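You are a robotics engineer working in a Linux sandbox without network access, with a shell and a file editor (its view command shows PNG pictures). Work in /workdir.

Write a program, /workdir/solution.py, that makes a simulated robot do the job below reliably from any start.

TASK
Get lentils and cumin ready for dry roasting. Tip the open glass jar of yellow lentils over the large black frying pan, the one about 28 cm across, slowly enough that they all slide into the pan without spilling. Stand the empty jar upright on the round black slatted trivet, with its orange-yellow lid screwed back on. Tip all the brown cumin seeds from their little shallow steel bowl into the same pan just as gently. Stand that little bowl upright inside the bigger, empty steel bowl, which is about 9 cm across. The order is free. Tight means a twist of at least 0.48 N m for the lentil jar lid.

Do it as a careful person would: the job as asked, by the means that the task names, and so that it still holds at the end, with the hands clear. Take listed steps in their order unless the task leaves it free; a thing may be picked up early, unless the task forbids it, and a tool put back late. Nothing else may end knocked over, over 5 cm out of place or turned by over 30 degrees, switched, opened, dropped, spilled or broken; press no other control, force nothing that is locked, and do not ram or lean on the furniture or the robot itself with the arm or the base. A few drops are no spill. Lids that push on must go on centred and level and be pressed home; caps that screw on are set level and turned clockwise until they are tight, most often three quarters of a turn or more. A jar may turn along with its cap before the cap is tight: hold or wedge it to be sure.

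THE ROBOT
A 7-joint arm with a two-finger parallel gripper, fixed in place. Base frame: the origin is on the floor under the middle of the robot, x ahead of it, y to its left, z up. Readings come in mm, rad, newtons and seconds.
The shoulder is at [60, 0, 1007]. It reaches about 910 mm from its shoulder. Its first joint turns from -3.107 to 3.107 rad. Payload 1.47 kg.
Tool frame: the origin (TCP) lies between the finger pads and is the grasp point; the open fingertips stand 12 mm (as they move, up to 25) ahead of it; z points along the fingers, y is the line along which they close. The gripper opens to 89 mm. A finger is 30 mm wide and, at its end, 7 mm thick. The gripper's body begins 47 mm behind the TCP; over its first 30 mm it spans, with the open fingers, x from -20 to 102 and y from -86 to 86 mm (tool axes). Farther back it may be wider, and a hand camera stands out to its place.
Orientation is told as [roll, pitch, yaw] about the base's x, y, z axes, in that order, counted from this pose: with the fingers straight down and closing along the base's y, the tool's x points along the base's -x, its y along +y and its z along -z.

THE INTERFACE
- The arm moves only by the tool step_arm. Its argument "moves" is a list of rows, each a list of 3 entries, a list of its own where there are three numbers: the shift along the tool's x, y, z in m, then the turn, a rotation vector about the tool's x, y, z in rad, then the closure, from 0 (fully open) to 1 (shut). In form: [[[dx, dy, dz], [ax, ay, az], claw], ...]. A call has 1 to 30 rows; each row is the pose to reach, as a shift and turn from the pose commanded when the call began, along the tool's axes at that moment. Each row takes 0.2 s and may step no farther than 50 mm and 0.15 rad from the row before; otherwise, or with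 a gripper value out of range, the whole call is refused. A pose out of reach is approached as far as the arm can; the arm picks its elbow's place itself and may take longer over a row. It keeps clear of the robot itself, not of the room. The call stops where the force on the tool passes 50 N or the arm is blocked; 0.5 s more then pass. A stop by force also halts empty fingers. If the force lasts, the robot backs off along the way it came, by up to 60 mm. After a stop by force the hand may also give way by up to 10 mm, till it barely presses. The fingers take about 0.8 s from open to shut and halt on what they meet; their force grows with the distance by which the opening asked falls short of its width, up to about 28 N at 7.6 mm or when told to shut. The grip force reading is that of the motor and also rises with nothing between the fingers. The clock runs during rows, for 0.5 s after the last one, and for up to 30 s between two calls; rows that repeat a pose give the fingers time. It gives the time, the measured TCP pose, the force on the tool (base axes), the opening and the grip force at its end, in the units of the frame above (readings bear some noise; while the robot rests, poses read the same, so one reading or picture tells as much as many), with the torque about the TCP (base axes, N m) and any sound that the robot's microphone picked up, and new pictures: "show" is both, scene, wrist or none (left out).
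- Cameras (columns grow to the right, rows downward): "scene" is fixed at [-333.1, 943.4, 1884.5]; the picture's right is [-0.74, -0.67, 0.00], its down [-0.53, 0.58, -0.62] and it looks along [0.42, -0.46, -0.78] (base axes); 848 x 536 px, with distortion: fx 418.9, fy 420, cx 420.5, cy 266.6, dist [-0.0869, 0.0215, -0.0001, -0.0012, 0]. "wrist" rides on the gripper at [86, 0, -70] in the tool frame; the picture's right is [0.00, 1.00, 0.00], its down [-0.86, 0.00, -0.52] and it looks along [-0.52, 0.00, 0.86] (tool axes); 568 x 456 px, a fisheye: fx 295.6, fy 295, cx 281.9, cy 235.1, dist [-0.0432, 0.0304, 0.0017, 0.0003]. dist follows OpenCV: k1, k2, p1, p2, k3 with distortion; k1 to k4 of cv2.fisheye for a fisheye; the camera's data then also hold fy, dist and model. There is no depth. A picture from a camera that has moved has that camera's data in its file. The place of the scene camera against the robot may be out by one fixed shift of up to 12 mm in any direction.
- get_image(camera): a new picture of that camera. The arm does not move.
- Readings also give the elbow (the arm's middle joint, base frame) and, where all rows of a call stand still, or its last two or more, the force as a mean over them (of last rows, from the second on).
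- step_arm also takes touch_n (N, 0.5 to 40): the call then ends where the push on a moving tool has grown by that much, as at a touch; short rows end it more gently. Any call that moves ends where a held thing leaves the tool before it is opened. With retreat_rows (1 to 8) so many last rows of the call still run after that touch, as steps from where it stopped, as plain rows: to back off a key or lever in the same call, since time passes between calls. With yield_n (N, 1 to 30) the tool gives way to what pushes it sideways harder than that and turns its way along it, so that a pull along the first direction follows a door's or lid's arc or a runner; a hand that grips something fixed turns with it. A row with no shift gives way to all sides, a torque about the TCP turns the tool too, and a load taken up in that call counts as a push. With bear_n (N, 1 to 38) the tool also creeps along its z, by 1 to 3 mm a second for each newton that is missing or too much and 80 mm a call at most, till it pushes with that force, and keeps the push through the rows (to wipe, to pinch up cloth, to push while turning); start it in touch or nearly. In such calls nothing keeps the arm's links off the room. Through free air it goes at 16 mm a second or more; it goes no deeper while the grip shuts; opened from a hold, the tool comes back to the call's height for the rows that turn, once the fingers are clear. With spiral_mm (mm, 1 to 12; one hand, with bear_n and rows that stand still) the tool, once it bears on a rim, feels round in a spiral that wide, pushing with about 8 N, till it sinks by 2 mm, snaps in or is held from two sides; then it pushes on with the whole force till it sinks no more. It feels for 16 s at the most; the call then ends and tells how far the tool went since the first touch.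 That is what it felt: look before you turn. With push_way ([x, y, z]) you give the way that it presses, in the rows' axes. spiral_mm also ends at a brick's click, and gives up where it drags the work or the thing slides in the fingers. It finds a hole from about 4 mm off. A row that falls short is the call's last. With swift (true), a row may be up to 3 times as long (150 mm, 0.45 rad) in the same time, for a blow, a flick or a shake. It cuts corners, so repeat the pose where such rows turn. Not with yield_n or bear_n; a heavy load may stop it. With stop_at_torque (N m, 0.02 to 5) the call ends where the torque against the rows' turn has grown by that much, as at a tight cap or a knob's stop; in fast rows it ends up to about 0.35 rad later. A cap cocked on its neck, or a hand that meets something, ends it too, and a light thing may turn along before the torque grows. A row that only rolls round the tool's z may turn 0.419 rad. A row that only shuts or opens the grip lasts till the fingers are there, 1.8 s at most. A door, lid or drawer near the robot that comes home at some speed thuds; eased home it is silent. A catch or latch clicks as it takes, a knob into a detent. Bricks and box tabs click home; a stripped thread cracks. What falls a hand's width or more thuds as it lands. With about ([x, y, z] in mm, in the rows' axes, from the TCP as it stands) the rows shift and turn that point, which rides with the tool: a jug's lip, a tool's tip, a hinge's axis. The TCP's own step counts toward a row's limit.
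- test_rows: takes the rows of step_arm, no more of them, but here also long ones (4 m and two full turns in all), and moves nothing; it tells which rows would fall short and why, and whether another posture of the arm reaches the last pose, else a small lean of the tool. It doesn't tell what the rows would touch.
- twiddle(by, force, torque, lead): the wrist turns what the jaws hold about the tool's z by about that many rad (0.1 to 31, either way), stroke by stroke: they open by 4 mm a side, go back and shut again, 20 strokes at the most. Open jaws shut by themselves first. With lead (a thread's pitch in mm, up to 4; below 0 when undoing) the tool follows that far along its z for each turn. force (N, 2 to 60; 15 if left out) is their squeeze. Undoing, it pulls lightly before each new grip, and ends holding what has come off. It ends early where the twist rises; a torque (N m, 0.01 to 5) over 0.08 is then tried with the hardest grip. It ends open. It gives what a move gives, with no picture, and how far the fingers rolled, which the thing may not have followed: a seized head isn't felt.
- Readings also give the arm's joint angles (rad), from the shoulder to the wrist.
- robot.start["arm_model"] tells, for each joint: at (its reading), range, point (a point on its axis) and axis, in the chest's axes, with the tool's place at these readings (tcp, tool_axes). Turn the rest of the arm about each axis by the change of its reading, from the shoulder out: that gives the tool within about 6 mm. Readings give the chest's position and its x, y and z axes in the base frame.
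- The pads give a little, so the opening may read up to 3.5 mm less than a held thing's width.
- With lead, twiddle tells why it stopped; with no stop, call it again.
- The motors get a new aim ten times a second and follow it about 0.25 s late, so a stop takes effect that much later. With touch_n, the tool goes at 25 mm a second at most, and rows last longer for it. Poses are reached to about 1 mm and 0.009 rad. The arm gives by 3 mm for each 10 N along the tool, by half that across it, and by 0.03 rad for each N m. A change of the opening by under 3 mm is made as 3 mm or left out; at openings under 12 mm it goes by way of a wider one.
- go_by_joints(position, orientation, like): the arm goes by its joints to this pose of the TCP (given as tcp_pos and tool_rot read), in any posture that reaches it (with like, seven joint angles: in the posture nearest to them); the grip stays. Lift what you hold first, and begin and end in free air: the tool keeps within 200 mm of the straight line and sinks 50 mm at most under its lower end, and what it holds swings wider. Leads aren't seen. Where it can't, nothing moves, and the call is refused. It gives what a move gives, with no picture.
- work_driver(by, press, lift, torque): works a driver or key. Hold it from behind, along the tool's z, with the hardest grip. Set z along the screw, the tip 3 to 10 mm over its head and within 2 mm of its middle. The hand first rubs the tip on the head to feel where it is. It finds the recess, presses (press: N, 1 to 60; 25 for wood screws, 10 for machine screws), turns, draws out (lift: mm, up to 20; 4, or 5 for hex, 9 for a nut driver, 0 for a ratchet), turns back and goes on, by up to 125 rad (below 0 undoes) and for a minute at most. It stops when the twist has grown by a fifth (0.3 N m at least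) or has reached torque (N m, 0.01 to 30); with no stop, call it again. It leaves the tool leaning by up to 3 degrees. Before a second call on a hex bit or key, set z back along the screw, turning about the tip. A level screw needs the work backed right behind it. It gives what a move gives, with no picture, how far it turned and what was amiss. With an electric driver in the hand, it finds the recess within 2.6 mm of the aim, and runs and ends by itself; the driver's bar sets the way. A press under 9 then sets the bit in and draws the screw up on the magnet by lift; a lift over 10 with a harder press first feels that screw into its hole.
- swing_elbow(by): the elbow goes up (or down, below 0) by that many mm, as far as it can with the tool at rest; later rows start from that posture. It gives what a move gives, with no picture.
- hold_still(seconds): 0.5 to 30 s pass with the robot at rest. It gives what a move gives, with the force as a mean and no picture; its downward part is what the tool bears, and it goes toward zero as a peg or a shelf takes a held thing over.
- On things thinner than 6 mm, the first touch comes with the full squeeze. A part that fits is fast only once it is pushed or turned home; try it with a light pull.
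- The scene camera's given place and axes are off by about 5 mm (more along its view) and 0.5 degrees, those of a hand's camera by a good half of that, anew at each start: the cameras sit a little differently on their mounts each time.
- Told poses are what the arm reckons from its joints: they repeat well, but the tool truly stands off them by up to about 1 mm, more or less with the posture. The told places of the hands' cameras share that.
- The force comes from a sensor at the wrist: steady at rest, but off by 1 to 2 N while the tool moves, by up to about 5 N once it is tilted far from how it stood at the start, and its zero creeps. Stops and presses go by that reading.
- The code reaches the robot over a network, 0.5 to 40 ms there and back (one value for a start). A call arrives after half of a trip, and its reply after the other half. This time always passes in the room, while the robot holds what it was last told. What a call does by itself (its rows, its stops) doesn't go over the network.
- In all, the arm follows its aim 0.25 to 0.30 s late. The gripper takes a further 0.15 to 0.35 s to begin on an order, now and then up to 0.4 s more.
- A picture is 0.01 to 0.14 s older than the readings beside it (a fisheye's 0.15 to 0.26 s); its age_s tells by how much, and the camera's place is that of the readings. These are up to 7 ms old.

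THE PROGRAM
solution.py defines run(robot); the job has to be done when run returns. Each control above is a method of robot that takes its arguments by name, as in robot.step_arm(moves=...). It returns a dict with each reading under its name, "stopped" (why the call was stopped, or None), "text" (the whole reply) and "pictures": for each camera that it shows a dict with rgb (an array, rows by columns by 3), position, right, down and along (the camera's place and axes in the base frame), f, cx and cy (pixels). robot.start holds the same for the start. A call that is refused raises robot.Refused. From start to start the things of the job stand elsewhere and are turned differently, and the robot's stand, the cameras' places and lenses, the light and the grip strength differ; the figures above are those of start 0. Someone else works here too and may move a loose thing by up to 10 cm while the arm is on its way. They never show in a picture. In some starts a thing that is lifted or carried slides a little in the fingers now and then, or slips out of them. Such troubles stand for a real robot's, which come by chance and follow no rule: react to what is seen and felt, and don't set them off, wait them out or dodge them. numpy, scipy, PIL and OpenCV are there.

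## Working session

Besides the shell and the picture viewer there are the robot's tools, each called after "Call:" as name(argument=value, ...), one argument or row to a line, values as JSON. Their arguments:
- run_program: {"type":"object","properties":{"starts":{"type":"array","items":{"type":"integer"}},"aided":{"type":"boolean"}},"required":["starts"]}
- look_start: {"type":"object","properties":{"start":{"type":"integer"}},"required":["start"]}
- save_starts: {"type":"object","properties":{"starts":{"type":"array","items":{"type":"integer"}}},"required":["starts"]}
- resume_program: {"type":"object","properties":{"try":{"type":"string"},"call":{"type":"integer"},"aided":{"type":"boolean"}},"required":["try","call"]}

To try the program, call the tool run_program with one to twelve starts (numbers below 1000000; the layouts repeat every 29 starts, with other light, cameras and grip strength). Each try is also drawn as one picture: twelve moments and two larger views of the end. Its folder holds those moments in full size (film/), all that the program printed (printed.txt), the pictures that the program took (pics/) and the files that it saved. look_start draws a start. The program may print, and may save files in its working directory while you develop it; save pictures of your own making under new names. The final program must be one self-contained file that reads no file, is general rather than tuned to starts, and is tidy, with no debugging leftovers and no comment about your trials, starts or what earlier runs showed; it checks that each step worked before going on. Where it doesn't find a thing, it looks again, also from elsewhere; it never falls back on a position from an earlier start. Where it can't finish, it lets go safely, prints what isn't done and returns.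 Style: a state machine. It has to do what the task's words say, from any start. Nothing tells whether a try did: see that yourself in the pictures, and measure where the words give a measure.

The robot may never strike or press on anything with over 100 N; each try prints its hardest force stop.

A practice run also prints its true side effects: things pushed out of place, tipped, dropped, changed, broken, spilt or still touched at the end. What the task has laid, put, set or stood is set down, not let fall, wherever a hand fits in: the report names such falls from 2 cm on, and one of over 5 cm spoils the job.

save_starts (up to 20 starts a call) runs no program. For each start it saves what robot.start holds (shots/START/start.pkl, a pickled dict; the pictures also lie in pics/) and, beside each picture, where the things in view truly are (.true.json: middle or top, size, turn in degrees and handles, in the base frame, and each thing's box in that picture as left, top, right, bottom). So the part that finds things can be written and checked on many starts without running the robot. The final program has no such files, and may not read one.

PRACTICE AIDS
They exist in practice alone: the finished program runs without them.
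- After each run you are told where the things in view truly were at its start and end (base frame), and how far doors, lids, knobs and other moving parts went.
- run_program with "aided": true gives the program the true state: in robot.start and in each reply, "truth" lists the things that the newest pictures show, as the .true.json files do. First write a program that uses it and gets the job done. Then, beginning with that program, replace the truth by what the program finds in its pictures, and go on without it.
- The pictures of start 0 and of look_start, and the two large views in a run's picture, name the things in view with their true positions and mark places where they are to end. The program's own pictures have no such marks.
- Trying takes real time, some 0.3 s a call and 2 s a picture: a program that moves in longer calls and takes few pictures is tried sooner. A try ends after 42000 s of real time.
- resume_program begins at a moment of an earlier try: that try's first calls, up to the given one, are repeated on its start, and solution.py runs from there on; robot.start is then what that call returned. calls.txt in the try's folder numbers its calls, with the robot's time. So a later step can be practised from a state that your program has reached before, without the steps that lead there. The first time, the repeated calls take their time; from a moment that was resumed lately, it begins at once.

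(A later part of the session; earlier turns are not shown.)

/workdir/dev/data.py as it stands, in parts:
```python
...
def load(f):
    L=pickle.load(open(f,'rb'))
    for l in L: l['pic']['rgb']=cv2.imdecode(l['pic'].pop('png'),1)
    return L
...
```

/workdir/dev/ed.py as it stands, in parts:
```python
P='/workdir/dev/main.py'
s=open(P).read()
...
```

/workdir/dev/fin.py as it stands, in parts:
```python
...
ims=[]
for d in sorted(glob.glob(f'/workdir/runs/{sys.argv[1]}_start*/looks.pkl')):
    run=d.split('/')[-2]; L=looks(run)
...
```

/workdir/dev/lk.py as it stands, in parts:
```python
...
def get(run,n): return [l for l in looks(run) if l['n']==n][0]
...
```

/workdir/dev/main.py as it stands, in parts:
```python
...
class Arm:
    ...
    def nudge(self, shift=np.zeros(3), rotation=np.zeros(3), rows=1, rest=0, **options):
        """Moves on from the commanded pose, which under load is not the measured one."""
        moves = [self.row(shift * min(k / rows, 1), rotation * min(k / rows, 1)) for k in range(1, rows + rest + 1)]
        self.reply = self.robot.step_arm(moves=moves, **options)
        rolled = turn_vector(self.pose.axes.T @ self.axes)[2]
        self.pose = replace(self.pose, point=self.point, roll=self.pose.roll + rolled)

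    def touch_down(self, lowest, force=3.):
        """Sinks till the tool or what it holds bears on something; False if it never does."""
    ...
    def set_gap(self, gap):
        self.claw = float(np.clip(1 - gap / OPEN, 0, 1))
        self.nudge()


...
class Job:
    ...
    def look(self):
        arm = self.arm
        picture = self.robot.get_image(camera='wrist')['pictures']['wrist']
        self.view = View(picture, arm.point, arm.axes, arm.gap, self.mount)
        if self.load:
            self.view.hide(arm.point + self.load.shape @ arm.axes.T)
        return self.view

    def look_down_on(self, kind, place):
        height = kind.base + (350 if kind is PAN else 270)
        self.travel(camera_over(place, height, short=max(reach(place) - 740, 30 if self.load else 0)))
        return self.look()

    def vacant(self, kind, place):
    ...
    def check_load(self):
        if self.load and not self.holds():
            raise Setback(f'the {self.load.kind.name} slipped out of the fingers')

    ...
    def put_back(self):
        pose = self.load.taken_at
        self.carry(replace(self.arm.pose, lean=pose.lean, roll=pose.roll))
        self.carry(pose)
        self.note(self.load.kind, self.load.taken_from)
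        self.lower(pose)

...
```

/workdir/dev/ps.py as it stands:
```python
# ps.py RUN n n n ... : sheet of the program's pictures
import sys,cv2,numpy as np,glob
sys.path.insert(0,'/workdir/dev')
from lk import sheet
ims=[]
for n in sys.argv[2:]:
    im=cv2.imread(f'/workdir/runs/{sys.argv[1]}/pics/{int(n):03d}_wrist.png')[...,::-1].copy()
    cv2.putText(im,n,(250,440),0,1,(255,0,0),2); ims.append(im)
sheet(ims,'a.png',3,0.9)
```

Call:
run_program(
  starts=[211,216,219,222,223,224,225,226,227,228,229,230],
)

```text
start 211: the program ran to its end; ended at 488 s after 260 calls; force stops 0; side effects: none; picture: runs/059_start211/film.png
truly, at the start (base frame, mm): lentil jar middle [367.0, 288.0, 976.0], turned 76.0 degrees; frying pan middle [-27.0, 734.0, 958.0], turned 135.0 degrees; trivet middle [545.0, 162.0, 924.0], turned -102.0 degrees; cumin bowl middle [244.0, 553.0, 926.0], turned 123.0 degrees; steel serving bowl middle [186.0, 422.0, 935.0], turned 25.0 degrees; lentil jar lid middle [297.0, 368.0, 922.0], turned -45.0 degrees
truly, at the end (base frame, mm): lentil jar middle [545.0, 162.0, 994.0], turned 10.0 degrees; frying pan middle [-27.0, 734.0, 958.0], turned 135.0 degrees; trivet middle [545.0, 162.0, 924.0], turned -102.0 degrees; cumin bowl middle [185.0, 423.0, 930.0], turned 120.0 degrees; steel serving bowl middle [186.0, 422.0, 935.0], turned 25.0 degrees; lentil jar lid middle [545.0, 162.0, 1052.0], turned -154.0 degrees; garam masala cup middle [614.0, 401.0, 937.0], turned -45.0 degrees; salt cup middle [671.0, 371.0, 937.0], turned -45.0 degrees; spare spice cup middle [668.0, 435.0, 937.0], turned -45.0 degrees; ground coriander cup middle [611.0, 465.0, 937.0], turned -45.0 degrees; round spice box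 middle [668.0, 435.0, 943.0], turned -45.0 degrees; turmeric cup middle [725.0, 405.0, 937.0], turned -45.0 degrees
truly, parts that move: top right drawer unit pan drawer slides from 0 (shut) to 475 (open) mm: 0 at the start, 0 to 0 on the way, 0 at the end; front right knob turns from 0 (shut) to 180 (open) degrees: 0 at the start, 0 to 0 on the way, 0 at the end; front right coil turns from 0 (shut) to 100 (open) degrees: -0 at the start, -0 to -0 on the way, -0 at the end; back right knob turns from 0 (shut) to 180 (open) degrees: 0 at the start, 0 to 0 on the way, 0 at the end; back left knob turns from 0 (shut) to 180 (open) degrees: 0 at the start, 0 to 0 on the way, 0 at the end
The lid took 0.62 N m.
The job is done.

start 216: the program ran to its end; ended at 459 s after 243 calls; force stops 0; side effects: none; picture: runs/059_start216/film.png
truly, at the start (base frame, mm): lentil jar middle [448.0, 296.0, 976.0], turned -33.0 degrees; frying pan middle [-27.0, 734.0, 958.0], turned 135.0 degrees; trivet middle [566.0, 133.0, 924.0], turned 66.0 degrees; cumin bowl middle [246.0, 540.0, 926.0], turned -99.0 degrees; steel serving bowl middle [179.0, 449.0, 935.0], turned -130.0 degrees; lentil jar lid middle [297.0, 368.0, 922.0], turned -45.0 degrees
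truly, at the end (base frame, mm): lentil jar middle [566.0, 134.0, 994.0], turned -109.0 degrees; frying pan middle [-27.0, 734.0, 958.0], turned 135.0 degrees; trivet middle [566.0, 133.0, 924.0], turned 66.0 degrees; cumin bowl middle [178.0, 448.0, 930.0], turned -93.0 degrees; steel serving bowl middle [180.0, 449.0, 935.0], turned -129.0 degrees; lentil jar lid middle [566.0, 134.0, 1052.0], turned -38.0 degrees; salt cup middle [671.0, 371.0, 937.0], turned -45.0 degrees; garam masala cup middle [614.0, 401.0, 937.0], turned -45.0 degrees
truly, parts that move: top right drawer unit pan drawer slides from 0 (shut) to 475 (open) mm: 0 at the start, 0 to 0 on the way, 0 at the end; front right knob turns from 0 (shut) to 180 (open) degrees: 0 at the start, 0 to 0 on the way, 0 at the end; front right coil turns from 0 (shut) to 100 (open) degrees: -0 at the start, -0 to -0 on the way, -0 at the end; back right knob turns from 0 (shut) to 180 (open) degrees: 0 at the start, 0 to 0 on the way, 0 at the end; back left knob turns from 0 (shut) to 180 (open) degrees: 0 at the start, 0 to 0 on the way, 0 at the end
The lid took 0.62 N m.
The job is done.

start 219: the program ran to its end; ended at 469 s after 247 calls; force stops 0; side effects: none; picture: runs/059_start219/film.png
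truly, at the start (base frame, mm): lentil jar middle [444.0, 468.0, 976.0], turned -126.0 degrees; frying pan middle [44.0, 734.0, 958.0], turned 135.0 degrees; trivet middle [692.0, 68.0, 924.0], turned 159.0 degrees; cumin bowl middle [336.0, 540.0, 926.0], turned 38.0 degrees; steel serving bowl middle [265.0, 415.0, 935.0], turned -46.0 degrees; lentil jar lid middle [368.0, 368.0, 922.0], turned -45.0 degrees
truly, at the end (base frame, mm): lentil jar middle [692.0, 68.0, 994.0], turned 136.0 degrees; frying pan middle [44.0, 734.0, 958.0], turned 135.0 degrees; trivet middle [692.0, 68.0, 924.0], turned 159.0 degrees; cumin bowl middle [265.0, 414.0, 930.0], turned 42.0 degrees; steel serving bowl middle [268.0, 413.0, 935.0], turned -45.0 degrees; lentil jar lid middle [692.0, 68.0, 1052.0], turned -159.0 degrees; salt cup middle [741.0, 371.0, 937.0], turned -45.0 degrees; garam masala cup middle [685.0, 401.0, 937.0], turned -45.0 degrees
truly, parts that move: top right drawer unit pan drawer slides from 0 (shut) to 475 (open) mm: 0 at the start, 0 to 0 on the way, 0 at the end; front right knob turns from 0 (shut) to 180 (open) degrees: 0 at the start, 0 to 0 on the way, 0 at the end; front right coil turns from 0 (shut) to 100 (open) degrees: -0 at the start, -0 to -0 on the way, -0 at the end; back right knob turns from 0 (shut) to 180 (open) degrees: 0 at the start, 0 to 0 on the way, 0 at the end; back left knob turns from 0 (shut) to 180 (open) degrees: 0 at the start, 0 to 0 on the way, 0 at the end
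The lid took 0.62 N m.
The job is done.

start 222: the program ran to its end; ended at 471 s after 244 calls; force stops 0; side effects: none; picture: runs/059_start222/film.png
truly, at the start (base frame, mm): lentil jar middle [398.0, -69.0, 976.0], turned -175.0 degrees; frying pan middle [450.0, 538.0, 958.0], turned 90.0 degrees; trivet middle [458.0, -403.0, 924.0], turned -103.0 degrees; cumin bowl middle [552.0, 86.0, 926.0], turned 53.0 degrees; steel serving bowl middle [432.0, 240.0, 935.0], turned 99.0 degrees; lentil jar lid middle [420.0, 50.0, 922.0], turned -90.0 degrees
truly, at the end (base frame, mm): lentil jar middle [459.0, -404.0, 994.0], turned 78.0 degrees; frying pan middle [450.0, 538.0, 958.0], turned 90.0 degrees; trivet middle [458.0, -403.0, 924.0], turned -103.0 degrees; cumin bowl middle [431.0, 240.0, 930.0], turned 70.0 degrees; steel serving bowl middle [432.0, 240.0, 935.0], turned 99.0 degrees; lentil jar lid middle [459.0, -404.0, 1052.0], turned -106.0 degrees; salt cup middle [686.0, -212.0, 937.0], turned -90.0 degrees; garam masala cup middle [668.0, -151.0, 937.0], turned -90.0 degrees
truly, parts that move: top right drawer unit pan drawer slides from 0 (shut) to 475 (open) mm: 0 at the start, 0 to 0 on the way, 0 at the end; front right knob turns from 0 (shut) to 180 (open) degrees: 0 at the start, 0 to 0 on the way, 0 at the end; front right coil turns from 0 (shut) to 100 (open) degrees: -0 at the start, -0 to -0 on the way, -0 at the end; back right knob turns from 0 (shut) to 180 (open) degrees: 0 at the start, 0 to 0 on the way, 0 at the end; back left knob turns from 0 (shut) to 180 (open) degrees: 0 at the start, 0 to 0 on the way, 0 at the end
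The lid took 0.62 N m.
The job is done.

start 223: the program ran to its end; ended at 485 s after 269 calls; force stops 0; side effects: none; picture: runs/059_start223/film.png
truly, at the start (base frame, mm): lentil jar middle [479.0, 399.0, 976.0], turned -55.0 degrees; frying pan middle [9.0, 769.0, 958.0], turned 135.0 degrees; trivet middle [617.0, 162.0, 924.0], turned -100.0 degrees; cumin bowl middle [342.0, 538.0, 926.0], turned 157.0 degrees; steel serving bowl middle [213.0, 499.0, 935.0], turned -5.0 degrees; lentil jar lid middle [332.0, 403.0, 922.0], turned -45.0 degrees
truly, at the end (base frame, mm): lentil jar middle [618.0, 161.0, 994.0], turned -149.0 degrees; frying pan middle [9.0, 769.0, 958.0], turned 135.0 degrees; trivet middle [617.0, 162.0, 924.0], turned -100.0 degrees; cumin bowl middle [211.0, 498.0, 930.0], turned 178.0 degrees; steel serving bowl middle [213.0, 499.0, 935.0], turned -5.0 degrees; lentil jar lid middle [618.0, 161.0, 1052.0], turned -72.0 degrees; salt cup middle [706.0, 406.0, 937.0], turned -45.0 degrees; garam masala cup middle [649.0, 436.0, 937.0], turned -45.0 degrees
truly, parts that move: top right drawer unit pan drawer slides from 0 (shut) to 475 (open) mm: 0 at the start, 0 to 0 on the way, 0 at the end; front right knob turns from 0 (shut) to 180 (open) degrees: 0 at the start, 0 to 0 on the way, 0 at the end; front right coil turns from 0 (shut) to 100 (open) degrees: -0 at the start, -0 to -0 on the way, -0 at the end; back right knob turns from 0 (shut) to 180 (open) degrees: 0 at the start, 0 to 0 on the way, 0 at the end; back left knob turns from 0 (shut) to 180 (open) degrees: 0 at the start, 0 to 0 on the way, 0 at the end
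The lid took 0.54 N m.
nest_bowl: the arm did not get there: stopped in row 8: the held thing left the tool; the commanded pose is now the measured one
The job is done.

start 224: the program ran to its end; ended at 456 s after 235 calls; force stops 0; side effects: none; picture: runs/059_start224/film.png
truly, at the start (base frame, mm): lentil jar middle [359.0, 440.0, 976.0], turned 143.0 degrees; frying pan middle [-62.0, 769.0, 958.0], turned 135.0 degrees; trivet middle [543.0, 215.0, 924.0], turned 50.0 degrees; cumin bowl middle [279.0, 537.0, 926.0], turned 102.0 degrees; steel serving bowl middle [148.0, 472.0, 935.0], turned 115.0 degrees; lentil jar lid middle [261.0, 403.0, 922.0], turned -45.0 degrees
truly, at the end (base frame, mm): lentil jar middle [542.0, 215.0, 994.0], turned 48.0 degrees; frying pan middle [-62.0, 769.0, 958.0], turned 135.0 degrees; trivet middle [543.0, 215.0, 924.0], turned 50.0 degrees; cumin bowl middle [147.0, 471.0, 930.0], turned 126.0 degrees; steel serving bowl middle [149.0, 471.0, 935.0], turned 115.0 degrees; lentil jar lid middle [542.0, 215.0, 1052.0], turned -131.0 degrees; salt cup middle [635.0, 407.0, 937.0], turned -45.0 degrees; garam masala cup middle [579.0, 436.0, 937.0], turned -45.0 degrees; spare spice cup middle [633.0, 470.0, 937.0], turned -45.0 degrees; round spice box middle [633.0, 470.0, 943.0], turned -45.0 degrees; turmeric cup middle [689.0, 441.0, 937.0], turned -45.0 degrees; ground coriander cup middle [576.0, 500.0, 937.0], turned -45.0 degrees
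truly, parts that move: top right drawer unit pan drawer slides from 0 (shut) to 475 (open) mm: 0 at the start, 0 to 0 on the way, 0 at the end; front right knob turns from 0 (shut) to 180 (open) degrees: 0 at the start, 0 to 0 on the way, 0 at the end; front right coil turns from 0 (shut) to 100 (open) degrees: -0 at the start, -0 to -0 on the way, -0 at the end; back right knob turns from 0 (shut) to 180 (open) degrees: 0 at the start, 0 to 0 on the way, 0 at the end; back left knob turns from 0 (shut) to 180 (open) degrees: 0 at the start, 0 to 0 on the way, 0 at the end
The lid took 0.59 N m.
The job is done.

start 225: the program ran to its end; ended at 469 s after 245 calls; force stops 0; side effects: none; picture: runs/059_start225/film.png
truly, at the start (base frame, mm): lentil jar middle [446.0, 246.0, 976.0], turned 133.0 degrees; frying pan middle [8.0, 699.0, 958.0], turned 135.0 degrees; trivet middle [722.0, 17.0, 924.0], turned 87.0 degrees; cumin bowl middle [339.0, 479.0, 926.0], turned -137.0 degrees; steel serving bowl middle [211.0, 381.0, 935.0], turned 46.0 degrees; lentil jar lid middle [332.0, 332.0, 922.0], turned -45.0 degrees
truly, at the end (base frame, mm): lentil jar middle [720.0, 18.0, 994.0], turned 48.0 degrees; frying pan middle [8.0, 699.0, 958.0], turned 135.0 degrees; trivet middle [722.0, 17.0, 924.0], turned 87.0 degrees; cumin bowl middle [222.0, 391.0, 930.0], turned -166.0 degrees; steel serving bowl middle [225.0, 385.0, 935.0], turned 28.0 degrees; lentil jar lid middle [720.0, 18.0, 1052.0], turned -109.0 degrees; salt cup middle [706.0, 336.0, 937.0], turned -45.0 degrees; garam masala cup middle [649.0, 366.0, 937.0], turned -45.0 degrees
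truly, parts that move: top right drawer unit pan drawer slides from 0 (shut) to 475 (open) mm: 0 at the start, 0 to 0 on the way, 0 at the end; front right knob turns from 0 (shut) to 180 (open) degrees: 0 at the start, 0 to 0 on the way, 0 at the end; front right coil turns from 0 (shut) to 100 (open) degrees: -0 at the start, -0 to -0 on the way, -0 at the end; back right knob turns from 0 (shut) to 180 (open) degrees: 0 at the start, 0 to 0 on the way, 0 at the end; back left knob turns from 0 (shut) to 180 (open) degrees: 0 at the start, 0 to 0 on the way, 0 at the end
The lid took 0.62 N m.
nest_bowl: the little bowl slipped out of the fingers
The job is done.

start 226: the program ran to its end; ended at 472 s after 247 calls; force stops 3, the hardest at 54 N; side effects: none; picture: runs/059_start226/film.png
truly, at the start (base frame, mm): lentil jar middle [333.0, 257.0, 976.0], turned -17.0 degrees; frying pan middle [-27.0, 734.0, 958.0], turned 135.0 degrees; trivet middle [558.0, 159.0, 924.0], turned -141.0 degrees; cumin bowl middle [377.0, 435.0, 926.0], turned -133.0 degrees; steel serving bowl middle [201.0, 530.0, 935.0], turned 179.0 degrees; lentil jar lid middle [297.0, 368.0, 922.0], turned -45.0 degrees
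truly, at the end (base frame, mm): lentil jar middle [559.0, 159.0, 994.0], turned -99.0 degrees; frying pan middle [-27.0, 734.0, 958.0], turned 135.0 degrees; trivet middle [558.0, 159.0, 924.0], turned -141.0 degrees; cumin bowl middle [200.0, 531.0, 930.0], turned -110.0 degrees; steel serving bowl middle [203.0, 530.0, 935.0], turned 179.0 degrees; lentil jar lid middle [559.0, 159.0, 1052.0], turned -157.0 degrees; garam masala cup middle [614.0, 401.0, 937.0], turned -45.0 degrees; salt cup middle [671.0, 371.0, 937.0], turned -45.0 degrees; spare spice cup middle [668.0, 435.0, 937.0], turned -45.0 degrees; round spice box middle [668.0, 435.0, 943.0], turned -45.0 degrees; ground coriander cup middle [612.0, 465.0, 937.0], turned -45.0 degrees; turmeric cup middle [725.0, 405.0, 937.0], turned -45.0 degrees
truly, parts that move: top right drawer unit pan drawer slides from 0 (shut) to 475 (open) mm: 0 at the start, 0 to 0 on the way, 0 at the end; front right knob turns from 0 (shut) to 180 (open) degrees: 0 at the start, 0 to 0 on the way, 0 at the end; front right coil turns from 0 (shut) to 100 (open) degrees: -0 at the start, -0 to -0 on the way, -0 at the end; back right knob turns from 0 (shut) to 180 (open) degrees: 0 at the start, 0 to 0 on the way, 0 at the end; back left knob turns from 0 (shut) to 180 (open) degrees: 0 at the start, 0 to 0 on the way, 0 at the end
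The lid took 0.62 N m.
The job is done.

start 227: the program ran to its end; ended at 506 s after 264 calls; force stops 7, the hardest at 59 N; side effects: none; picture: runs/059_start227/film.png
truly, at the start (base frame, mm): lentil jar middle [460.0, 352.0, 976.0], turned 47.0 degrees; frying pan middle [8.0, 699.0, 958.0], turned 135.0 degrees; trivet middle [609.0, 100.0, 924.0], turned 148.0 degrees; cumin bowl middle [380.0, 460.0, 926.0], turned -152.0 degrees; steel serving bowl middle [235.0, 499.0, 935.0], turned 160.0 degrees; lentil jar lid middle [332.0, 332.0, 922.0], turned -45.0 degrees
truly, at the end (base frame, mm): lentil jar middle [610.0, 99.0, 994.0], turned -71.0 degrees; frying pan middle [8.0, 699.0, 958.0], turned 135.0 degrees; trivet middle [609.0, 100.0, 924.0], turned 148.0 degrees; cumin bowl middle [234.0, 498.0, 930.0], turned -133.0 degrees; steel serving bowl middle [236.0, 498.0, 935.0], turned 160.0 degrees; lentil jar lid middle [610.0, 99.0, 1052.0], turned 174.0 degrees; salt cup middle [706.0, 336.0, 937.0], turned -45.0 degrees; garam masala cup middle [649.0, 366.0, 937.0], turned -45.0 degrees; spare spice cup middle [703.0, 400.0, 937.0], turned -45.0 degrees; round spice box middle [703.0, 400.0, 943.0], turned -45.0 degrees; turmeric cup middle [760.0, 370.0, 937.0], turned -45.0 degrees
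truly, parts that move: top right drawer unit pan drawer slides from 0 (shut) to 475 (open) mm: 0 at the start, 0 to 0 on the way, 0 at the end; front right knob turns from 0 (shut) to 180 (open) degrees: 0 at the start, 0 to 0 on the way, 0 at the end; front right coil turns from 0 (shut) to 100 (open) degrees: -0 at the start, -0 to -0 on the way, -0 at the end; back right knob turns from 0 (shut) to 180 (open) degrees: 0 at the start, 0 to 0 on the way, 0 at the end; back left knob turns from 0 (shut) to 180 (open) degrees: 0 at the start, 0 to 0 on the way, 0 at the end
The lid took 0.54 N m.
The job is done.

start 228: the program ran to its end; ended at 537 s after 282 calls; force stops 6, the hardest at 58 N; side effects: none; picture: runs/059_start228/film.png
truly, at the start (base frame, mm): lentil jar middle [455.0, 364.0, 976.0], turned -138.0 degrees; frying pan middle [-62.0, 769.0, 958.0], turned 135.0 degrees; trivet middle [554.0, 197.0, 924.0], turned -110.0 degrees; cumin bowl middle [236.0, 515.0, 926.0], turned -111.0 degrees; steel serving bowl middle [143.0, 452.0, 935.0], turned -39.0 degrees; lentil jar lid middle [261.0, 403.0, 922.0], turned -45.0 degrees
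truly, at the end (base frame, mm): lentil jar middle [555.0, 196.0, 994.0], turned 118.0 degrees; frying pan middle [-62.0, 769.0, 958.0], turned 135.0 degrees; trivet middle [554.0, 197.0, 924.0], turned -110.0 degrees; cumin bowl middle [142.0, 452.0, 930.0], turned -103.0 degrees; steel serving bowl middle [143.0, 452.0, 935.0], turned -39.0 degrees; lentil jar lid middle [555.0, 196.0, 1052.0], turned -131.0 degrees; salt cup middle [635.0, 407.0, 937.0], turned -45.0 degrees; garam masala cup middle [579.0, 436.0, 937.0], turned -45.0 degrees; spare spice cup middle [633.0, 470.0, 937.0], turned -45.0 degrees; turmeric cup middle [689.0, 441.0, 937.0], turned -45.0 degrees; round spice box middle [633.0, 470.0, 943.0], turned -45.0 degrees; ground coriander cup middle [576.0, 500.0, 937.0], turned -45.0 degrees
truly, parts that move: top right drawer unit pan drawer slides from 0 (shut) to 475 (open) mm: 0 at the start, 0 to 0 on the way, 0 at the end; front right knob turns from 0 (shut) to 180 (open) degrees: 0 at the start, 0 to 0 on the way, 0 at the end; front right coil turns from 0 (shut) to 100 (open) degrees: -0 at the start, -0 to -0 on the way, -0 at the end; back right knob turns from 0 (shut) to 180 (open) degrees: 0 at the start, 0 to 0 on the way, 0 at the end; back left knob turns from 0 (shut) to 180 (open) degrees: 0 at the start, 0 to 0 on the way, 0 at the end
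The lid took 0.54 N m.
The job is done.

start 229: the program ran to its end; ended at 468 s after 252 calls; force stops 0; side effects: none; picture: runs/059_start229/film.png
truly, at the start (base frame, mm): lentil jar middle [404.0, 390.0, 976.0], turned -109.0 degrees; frying pan middle [-62.0, 769.0, 958.0], turned 135.0 degrees; trivet middle [629.0, 64.0, 924.0], turned -28.0 degrees; cumin bowl middle [311.0, 499.0, 926.0], turned 53.0 degrees; steel serving bowl middle [102.0, 488.0, 935.0], turned 96.0 degrees
truly, at the end (base frame, mm): lentil jar middle [630.0, 63.0, 994.0], turned 147.0 degrees; frying pan middle [-62.0, 769.0, 958.0], turned 135.0 degrees; trivet middle [629.0, 64.0, 924.0], turned -28.0 degrees; cumin bowl middle [99.0, 487.0, 930.0], turned 72.0 degrees; steel serving bowl middle [101.0, 488.0, 935.0], turned 96.0 degrees; lentil jar lid middle [630.0, 63.0, 1052.0], turned 159.0 degrees
truly, parts that move: top right drawer unit pan drawer slides from 0 (shut) to 475 (open) mm: 0 at the start, 0 to 0 on the way, 0 at the end; front right knob turns from 0 (shut) to 180 (open) degrees: 0 at the start, 0 to 0 on the way, 0 at the end; front right coil turns from 0 (shut) to 100 (open) degrees: -0 at the start, -0 to -0 on the way, -0 at the end; back right knob turns from 0 (shut) to 180 (open) degrees: 0 at the start, 0 to 0 on the way, 0 at the end; back left knob turns from 0 (shut) to 180 (open) degrees: 0 at the start, 0 to 0 on the way, 0 at the end
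The lid took 0.62 N m.
The job is done.

start 230: the program ran to its end; ended at 465 s after 241 calls; force stops 0; side effects: none; picture: runs/059_start230/film.png
truly, at the start (base frame, mm): lentil jar middle [378.0, 474.0, 976.0], turned -54.0 degrees; frying pan middle [-62.0, 769.0, 958.0], turned 135.0 degrees; trivet middle [636.0, 94.0, 924.0], turned 57.0 degrees; cumin bowl middle [230.0, 586.0, 926.0], turned 44.0 degrees; steel serving bowl middle [111.0, 483.0, 935.0], turned -142.0 degrees; lentil jar lid middle [262.0, 403.0, 922.0], turned -45.0 degrees
truly, at the end (base frame, mm): lentil jar middle [636.0, 93.0, 994.0], turned -153.0 degrees; frying pan middle [-62.0, 769.0, 958.0], turned 135.0 degrees; trivet middle [636.0, 94.0, 924.0], turned 57.0 degrees; cumin bowl middle [111.0, 482.0, 930.0], turned 56.0 degrees; steel serving bowl middle [114.0, 482.0, 935.0], turned -141.0 degrees; lentil jar lid middle [636.0, 93.0, 1052.0], turned 161.0 degrees; salt cup middle [635.0, 406.0, 937.0], turned -45.0 degrees
truly, parts that move: top right drawer unit pan drawer slides from 0 (shut) to 475 (open) mm: 0 at the start, 0 to 0 on the way, 0 at the end; front right knob turns from 0 (shut) to 180 (open) degrees: 0 at the start, 0 to 0 on the way, 0 at the end; front right coil turns from 0 (shut) to 100 (open) degrees: -0 at the start, -0 to -0 on the way, -0 at the end; back right knob turns from 0 (shut) to 180 (open) degrees: 0 at the start, 0 to 0 on the way, 0 at the end; back left knob turns from 0 (shut) to 180 (open) degrees: 0 at the start, 0 to 0 on the way, 0 at the end
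The lid took 0.62 N m.
The job is done.
```

```bash
cd /workdir && cat > dev/fin2.py <<'E'
# fin2.py PREFIX : for unaided runs, the last look at the steel bowl and at the trivet
import sys,glob,cv2,numpy as np
ims=[]
for d in sorted(glob.glob(f'/workdir/runs/{sys.argv[1]}_start*')):
    P=sorted(glob.glob(d+'/pics/*_wrist.png'))
    a=cv2.imread(P[-4])[:290,20:548].copy(); b=cv2.imread(P[-2])[30:320,164:404]
    cv2.putText(a,d.split('/')[-1],(180,280),0,0.7,(0,0,255),2); ims.append(np.hstack([a,b]))
while len(ims)%2: ims.append(np.zeros_like(ims[0]))
cv2.imwrite('/workdir/view/a.png',np.vstack([np.hstack(ims[i:i+2]) for i in range(0,len(ims),2)]))
E
python dev/fin2.py 059; grep -h -o "STOP:stopped[^|]*" runs/05[2356]*/trace.txt | sed 's/row [0-9]*/row N/' | cut -c1-80 | sort | uniq -c; tail -32 runs/059_start225/calls.txt | tr '\n' ';'; ls runs/059_start225/pics/*.png | tail -12
```

```text
      1 STOP:stopped in row N: the arm was blocked (forearm on something outside);  ['th
      1 STOP:stopped in row N: the arm was blocked (forearm on something outside); ['the
    187 STOP:stopped in row N: the force on the tool changed by as much as was ask  
      8 STOP:stopped in row N: the force on the tool changed by as much as was ask ['sto
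    155 STOP:stopped in row N: the force on the tool changed by as much as was aske  
      3 STOP:stopped in row N: the force on the tool changed by as much as was aske ['st
      1 STOP:stopped in row N: the force on the tool passed its limit at 50 N (the  ['st
      1 STOP:stopped in row N: the force on the tool passed its limit at 51 N (the  ['st
      1 STOP:stopped in row N: the force on the tool passed its limit at 52 N (the  ['st
      1 STOP:stopped in row N: the force on the tool passed its limit at 53 N (the  ['st
      2 STOP:stopped in row N: the force on the tool passed its limit at 54 N (the  ['st
      1 STOP:stopped in row N: the force on the tool passed its limit at 54 N (the ['sto
      1 STOP:stopped in row N: the force on the tool passed its limit at 56 N (the  ['st
      2 STOP:stopped in row N: the held thing left the tool; the commanded pose is  
      7 STOP:stopped in row N: the held thing left the tool; the commanded pose is   
     35 STOP:stopped in row N: the torque grew by the amount asked; the commanded   
      1 STOP:stopped in row N: the torque grew by the amount asked; the commanded  ['sto
      1 STOP:stopped in row N: the torque grew by the amount asked; the commanded p  
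      2 STOP:stopped in row N: the torque grew by the amount asked; the commanded p ['st
214 420.7 s get_image;215 422.0 s step_arm;216 422.0 s get_image;217 424.3 s step_arm;218 424.4 s get_image;219 426.3 s step_arm;220 428.0 s step_arm;221 428.1 s get_image;222 429.9 s step_arm;223 433.3 s step_arm;224 434.7 s step_arm;225 435.9 s step_arm;226 438.1 s step_arm;227 441.6 s step_arm;228 441.7 s get_image;229 442.5 s step_arm;230 443.7 s step_arm;231 448.5 s step_arm;232 449.2 s step_arm;233 450.7 s step_arm;234 451.9 s step_arm;235 453.7 s step_arm;236 455.1 s step_arm;237 458.3 s step_arm;238 459.9 s step_arm;239 461.6 s step_arm;240 461.7 s get_image;241 461.8 s get_image;242 466.6 s step_arm;243 466.7 s get_image;244 466.8 s get_image;245 468.8 s step_arm;runs/059_start225/pics/218_wrist.png
runs/059_start225/pics/227_wrist.png
runs/059_start225/pics/251_wrist.png
runs/059_start225/pics/253_wrist.png
runs/059_start225/pics/255_wrist.png
runs/059_start225/pics/257_wrist.png
runs/059_start225/pics/260_wrist.png
runs/059_start225/pics/268_wrist.png
runs/059_start225/pics/281_wrist.png
runs/059_start225/pics/282_wrist.png
runs/059_start225/pics/284_wrist.png
runs/059_start225/pics/285_wrist.png
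```

View /workdir/view/a.png

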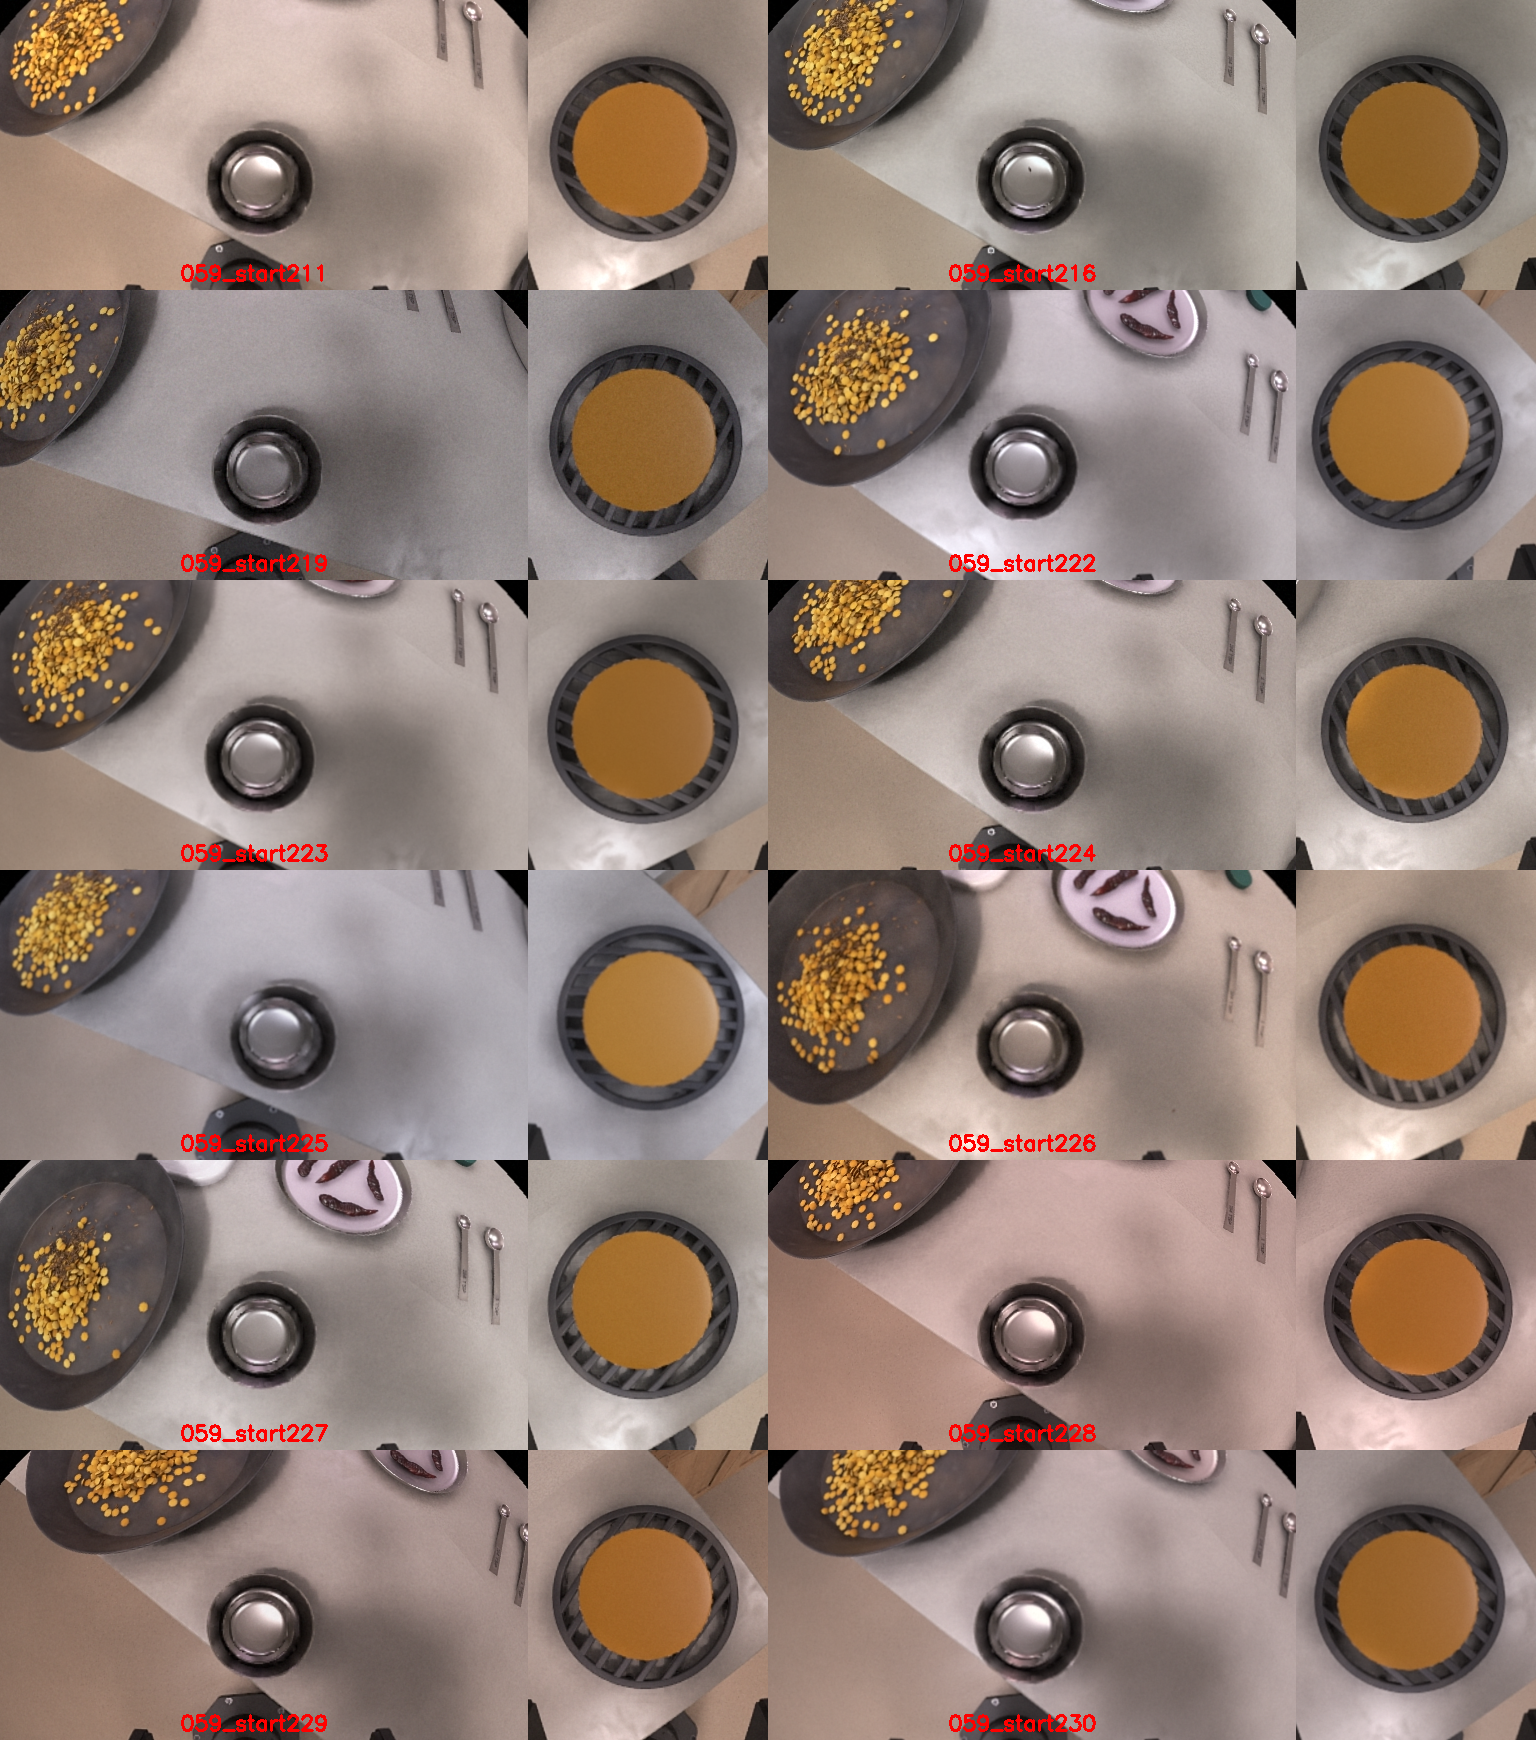

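```bash
cd /workdir && cat > solution.py <<'E'
def run(robot):
    s=robot.start
    print(s['tcp_pos'],s['finger_gap'],s['contact_force'])
    r=robot.get_image(camera='wrist')
    for x in r.get('truth',[]):
        if 'bowl' in x['name']: print(x['name'],x['centre'],x['tilt'])
E
python dev/ps.py 059_start225 257 260 268 281
```

```text
(no output)
```

View /workdir/view/a.png

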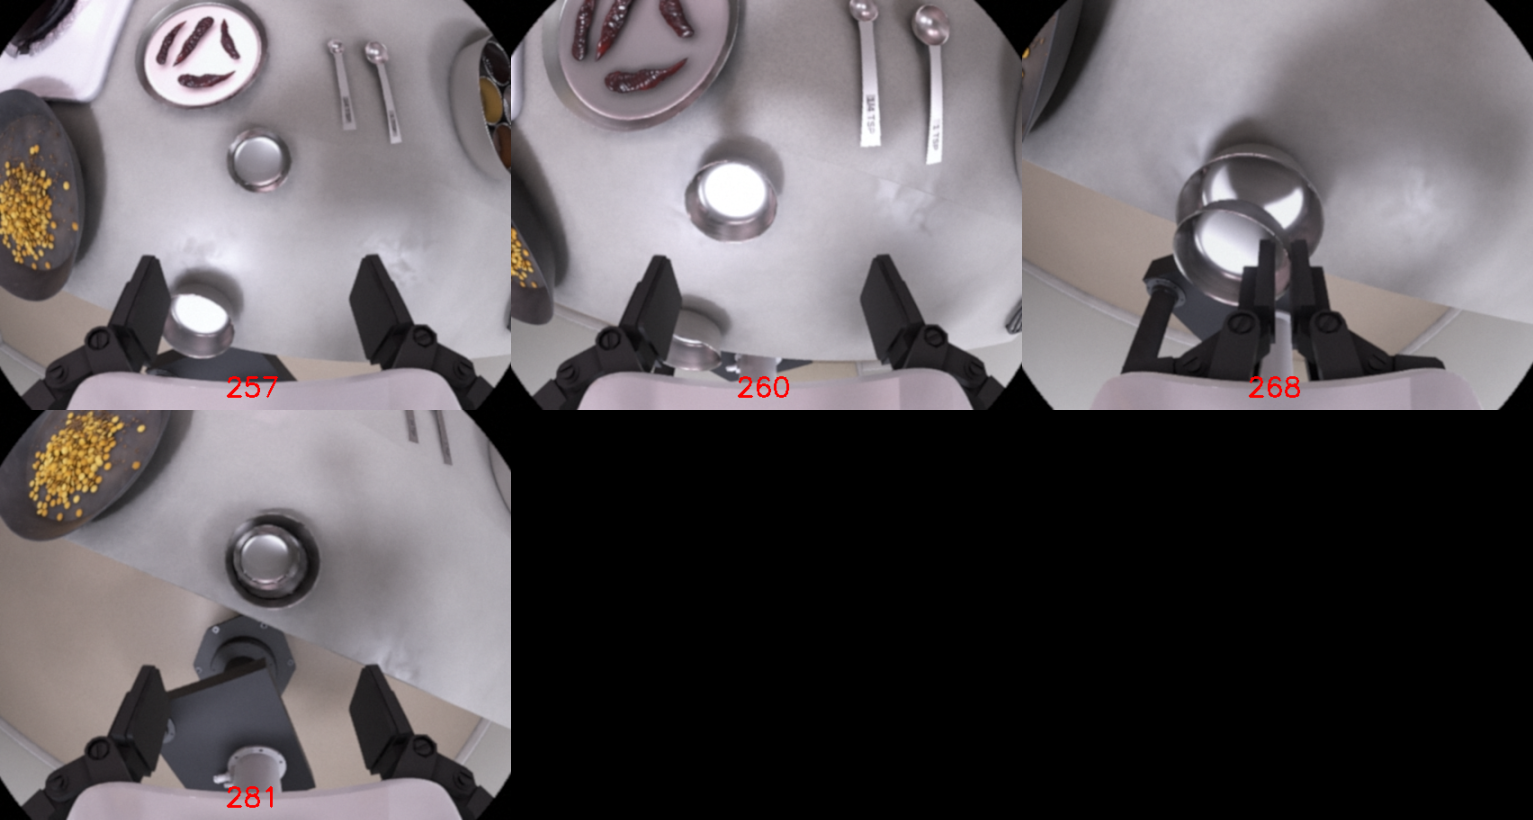

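Call:
resume_program(
  try="059_start225",
  call=232,
  aided=true,
)

```text
start 225: the program ran to its end; ended at 449 s after 1 calls; force stops 0; side effects: katori is still touched; picture: runs/060_start225/film.png
truly, at the start (base frame, mm): lentil jar middle [446.0, 246.0, 976.0], turned 133.0 degrees; frying pan middle [8.0, 699.0, 958.0], turned 135.0 degrees; trivet middle [722.0, 17.0, 924.0], turned 87.0 degrees; cumin bowl middle [339.0, 479.0, 926.0], turned -137.0 degrees; steel serving bowl middle [211.0, 381.0, 935.0], turned 46.0 degrees; lentil jar lid middle [332.0, 332.0, 922.0], turned -45.0 degrees
truly, at the end (base frame, mm): lentil jar middle [720.0, 18.0, 994.0], turned 48.0 degrees; frying pan middle [8.0, 699.0, 958.0], turned 135.0 degrees; trivet middle [722.0, 17.0, 924.0], turned 87.0 degrees; cumin bowl middle [212.0, 395.0, 930.0], turned -156.0 degrees; steel serving bowl middle [211.0, 393.0, 935.0], turned 31.0 degrees; dried chilli middle [359.0, 597.0, 922.0], turned -31.0 degrees; quarter teaspoon middle [482.0, 523.0, 916.0], turned -113.0 degrees; chilli plate middle [371.0, 633.0, 923.0], turned -45.0 degrees; dried chilli middle [402.0, 627.0, 922.0], turned 73.0 degrees; dried chilli middle [349.0, 663.0, 922.0], turned 35.0 degrees; dried chilli middle [370.0, 646.0, 923.0], turned -149.0 degrees; measuring teaspoon middle [524.0, 494.0, 917.0], turned -107.0 degrees; hing pot middle [509.0, 686.0, 943.0], turned -37.0 degrees; garam masala cup middle [649.0, 366.0, 937.0], turned -45.0 degrees; ground coriander cup middle [647.0, 430.0, 937.0], turned -45.0 degrees; hing pot lid middle [554.0, 658.0, 921.0], turned -45.0 degrees
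truly, parts that move: top right drawer unit pan drawer slides from 0 (shut) to 475 (open) mm: 0 at the start, 0 to 0 on the way, 0 at the end; front right knob turns from 0 (shut) to 180 (open) degrees: 0 at the start, 0 to 0 on the way, 0 at the end; front right coil turns from 0 (shut) to 100 (open) degrees: -0 at the start, -0 to -0 on the way, -0 at the end; back right knob turns from 0 (shut) to 180 (open) degrees: 0 at the start, 0 to 0 on the way, 0 at the end; back left knob turns from 0 (shut) to 180 (open) degrees: 0 at the start, 0 to 0 on the way, 0 at the end
[228.4, 373.8, 971.3] 0.0 [0.0, 0.3, 0.8]
cumin bowl [212.0, 395.0, 930.0] 0
steel serving bowl [211.0, 393.0, 935.0] 0
```

```bash
cd /workdir && python - <<'E'
p='dev/main.py'; s=open(p).read()
def rep(a,b,n=1):
    global s
    assert s.count(a)==n,(a,s.count(a)); s=s.replace(a,b)
rep('''        arm = self.arm
        if self.load:
            try:
                self.check_load()
                self.put_back()
            except Setback:
                arm.nudge(rest=5)
                if arm.gap > 0.75 * self.load.grip.width[0]:    # it still hangs in the fingers
                    arm.touch_down(self.load.grip.height - 8)
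        arm.set_gap(self.load.grip.opening if self.load else arm.gap + 10)
        self.load = None
''','''        arm, gap = self.arm, self.arm.gap + 10
        if self.load:
            grip = self.load.grip
            gap = grip.release or grip.opening
            try:
                self.check_load()
                self.put_back()
            except Setback:
                arm.nudge(rest=5)
                if arm.gap > 0.75 * grip.width[0]:      # it still hangs in the fingers
                    arm.touch_down(grip.height - 8)
        arm.set_gap(gap)
        self.load = None
''')
open(p,'w').write(s)
E
cp dev/main.py solution.py && python -c "import solution" && awk 'length>120' solution.py
```

```text
(no output)
```

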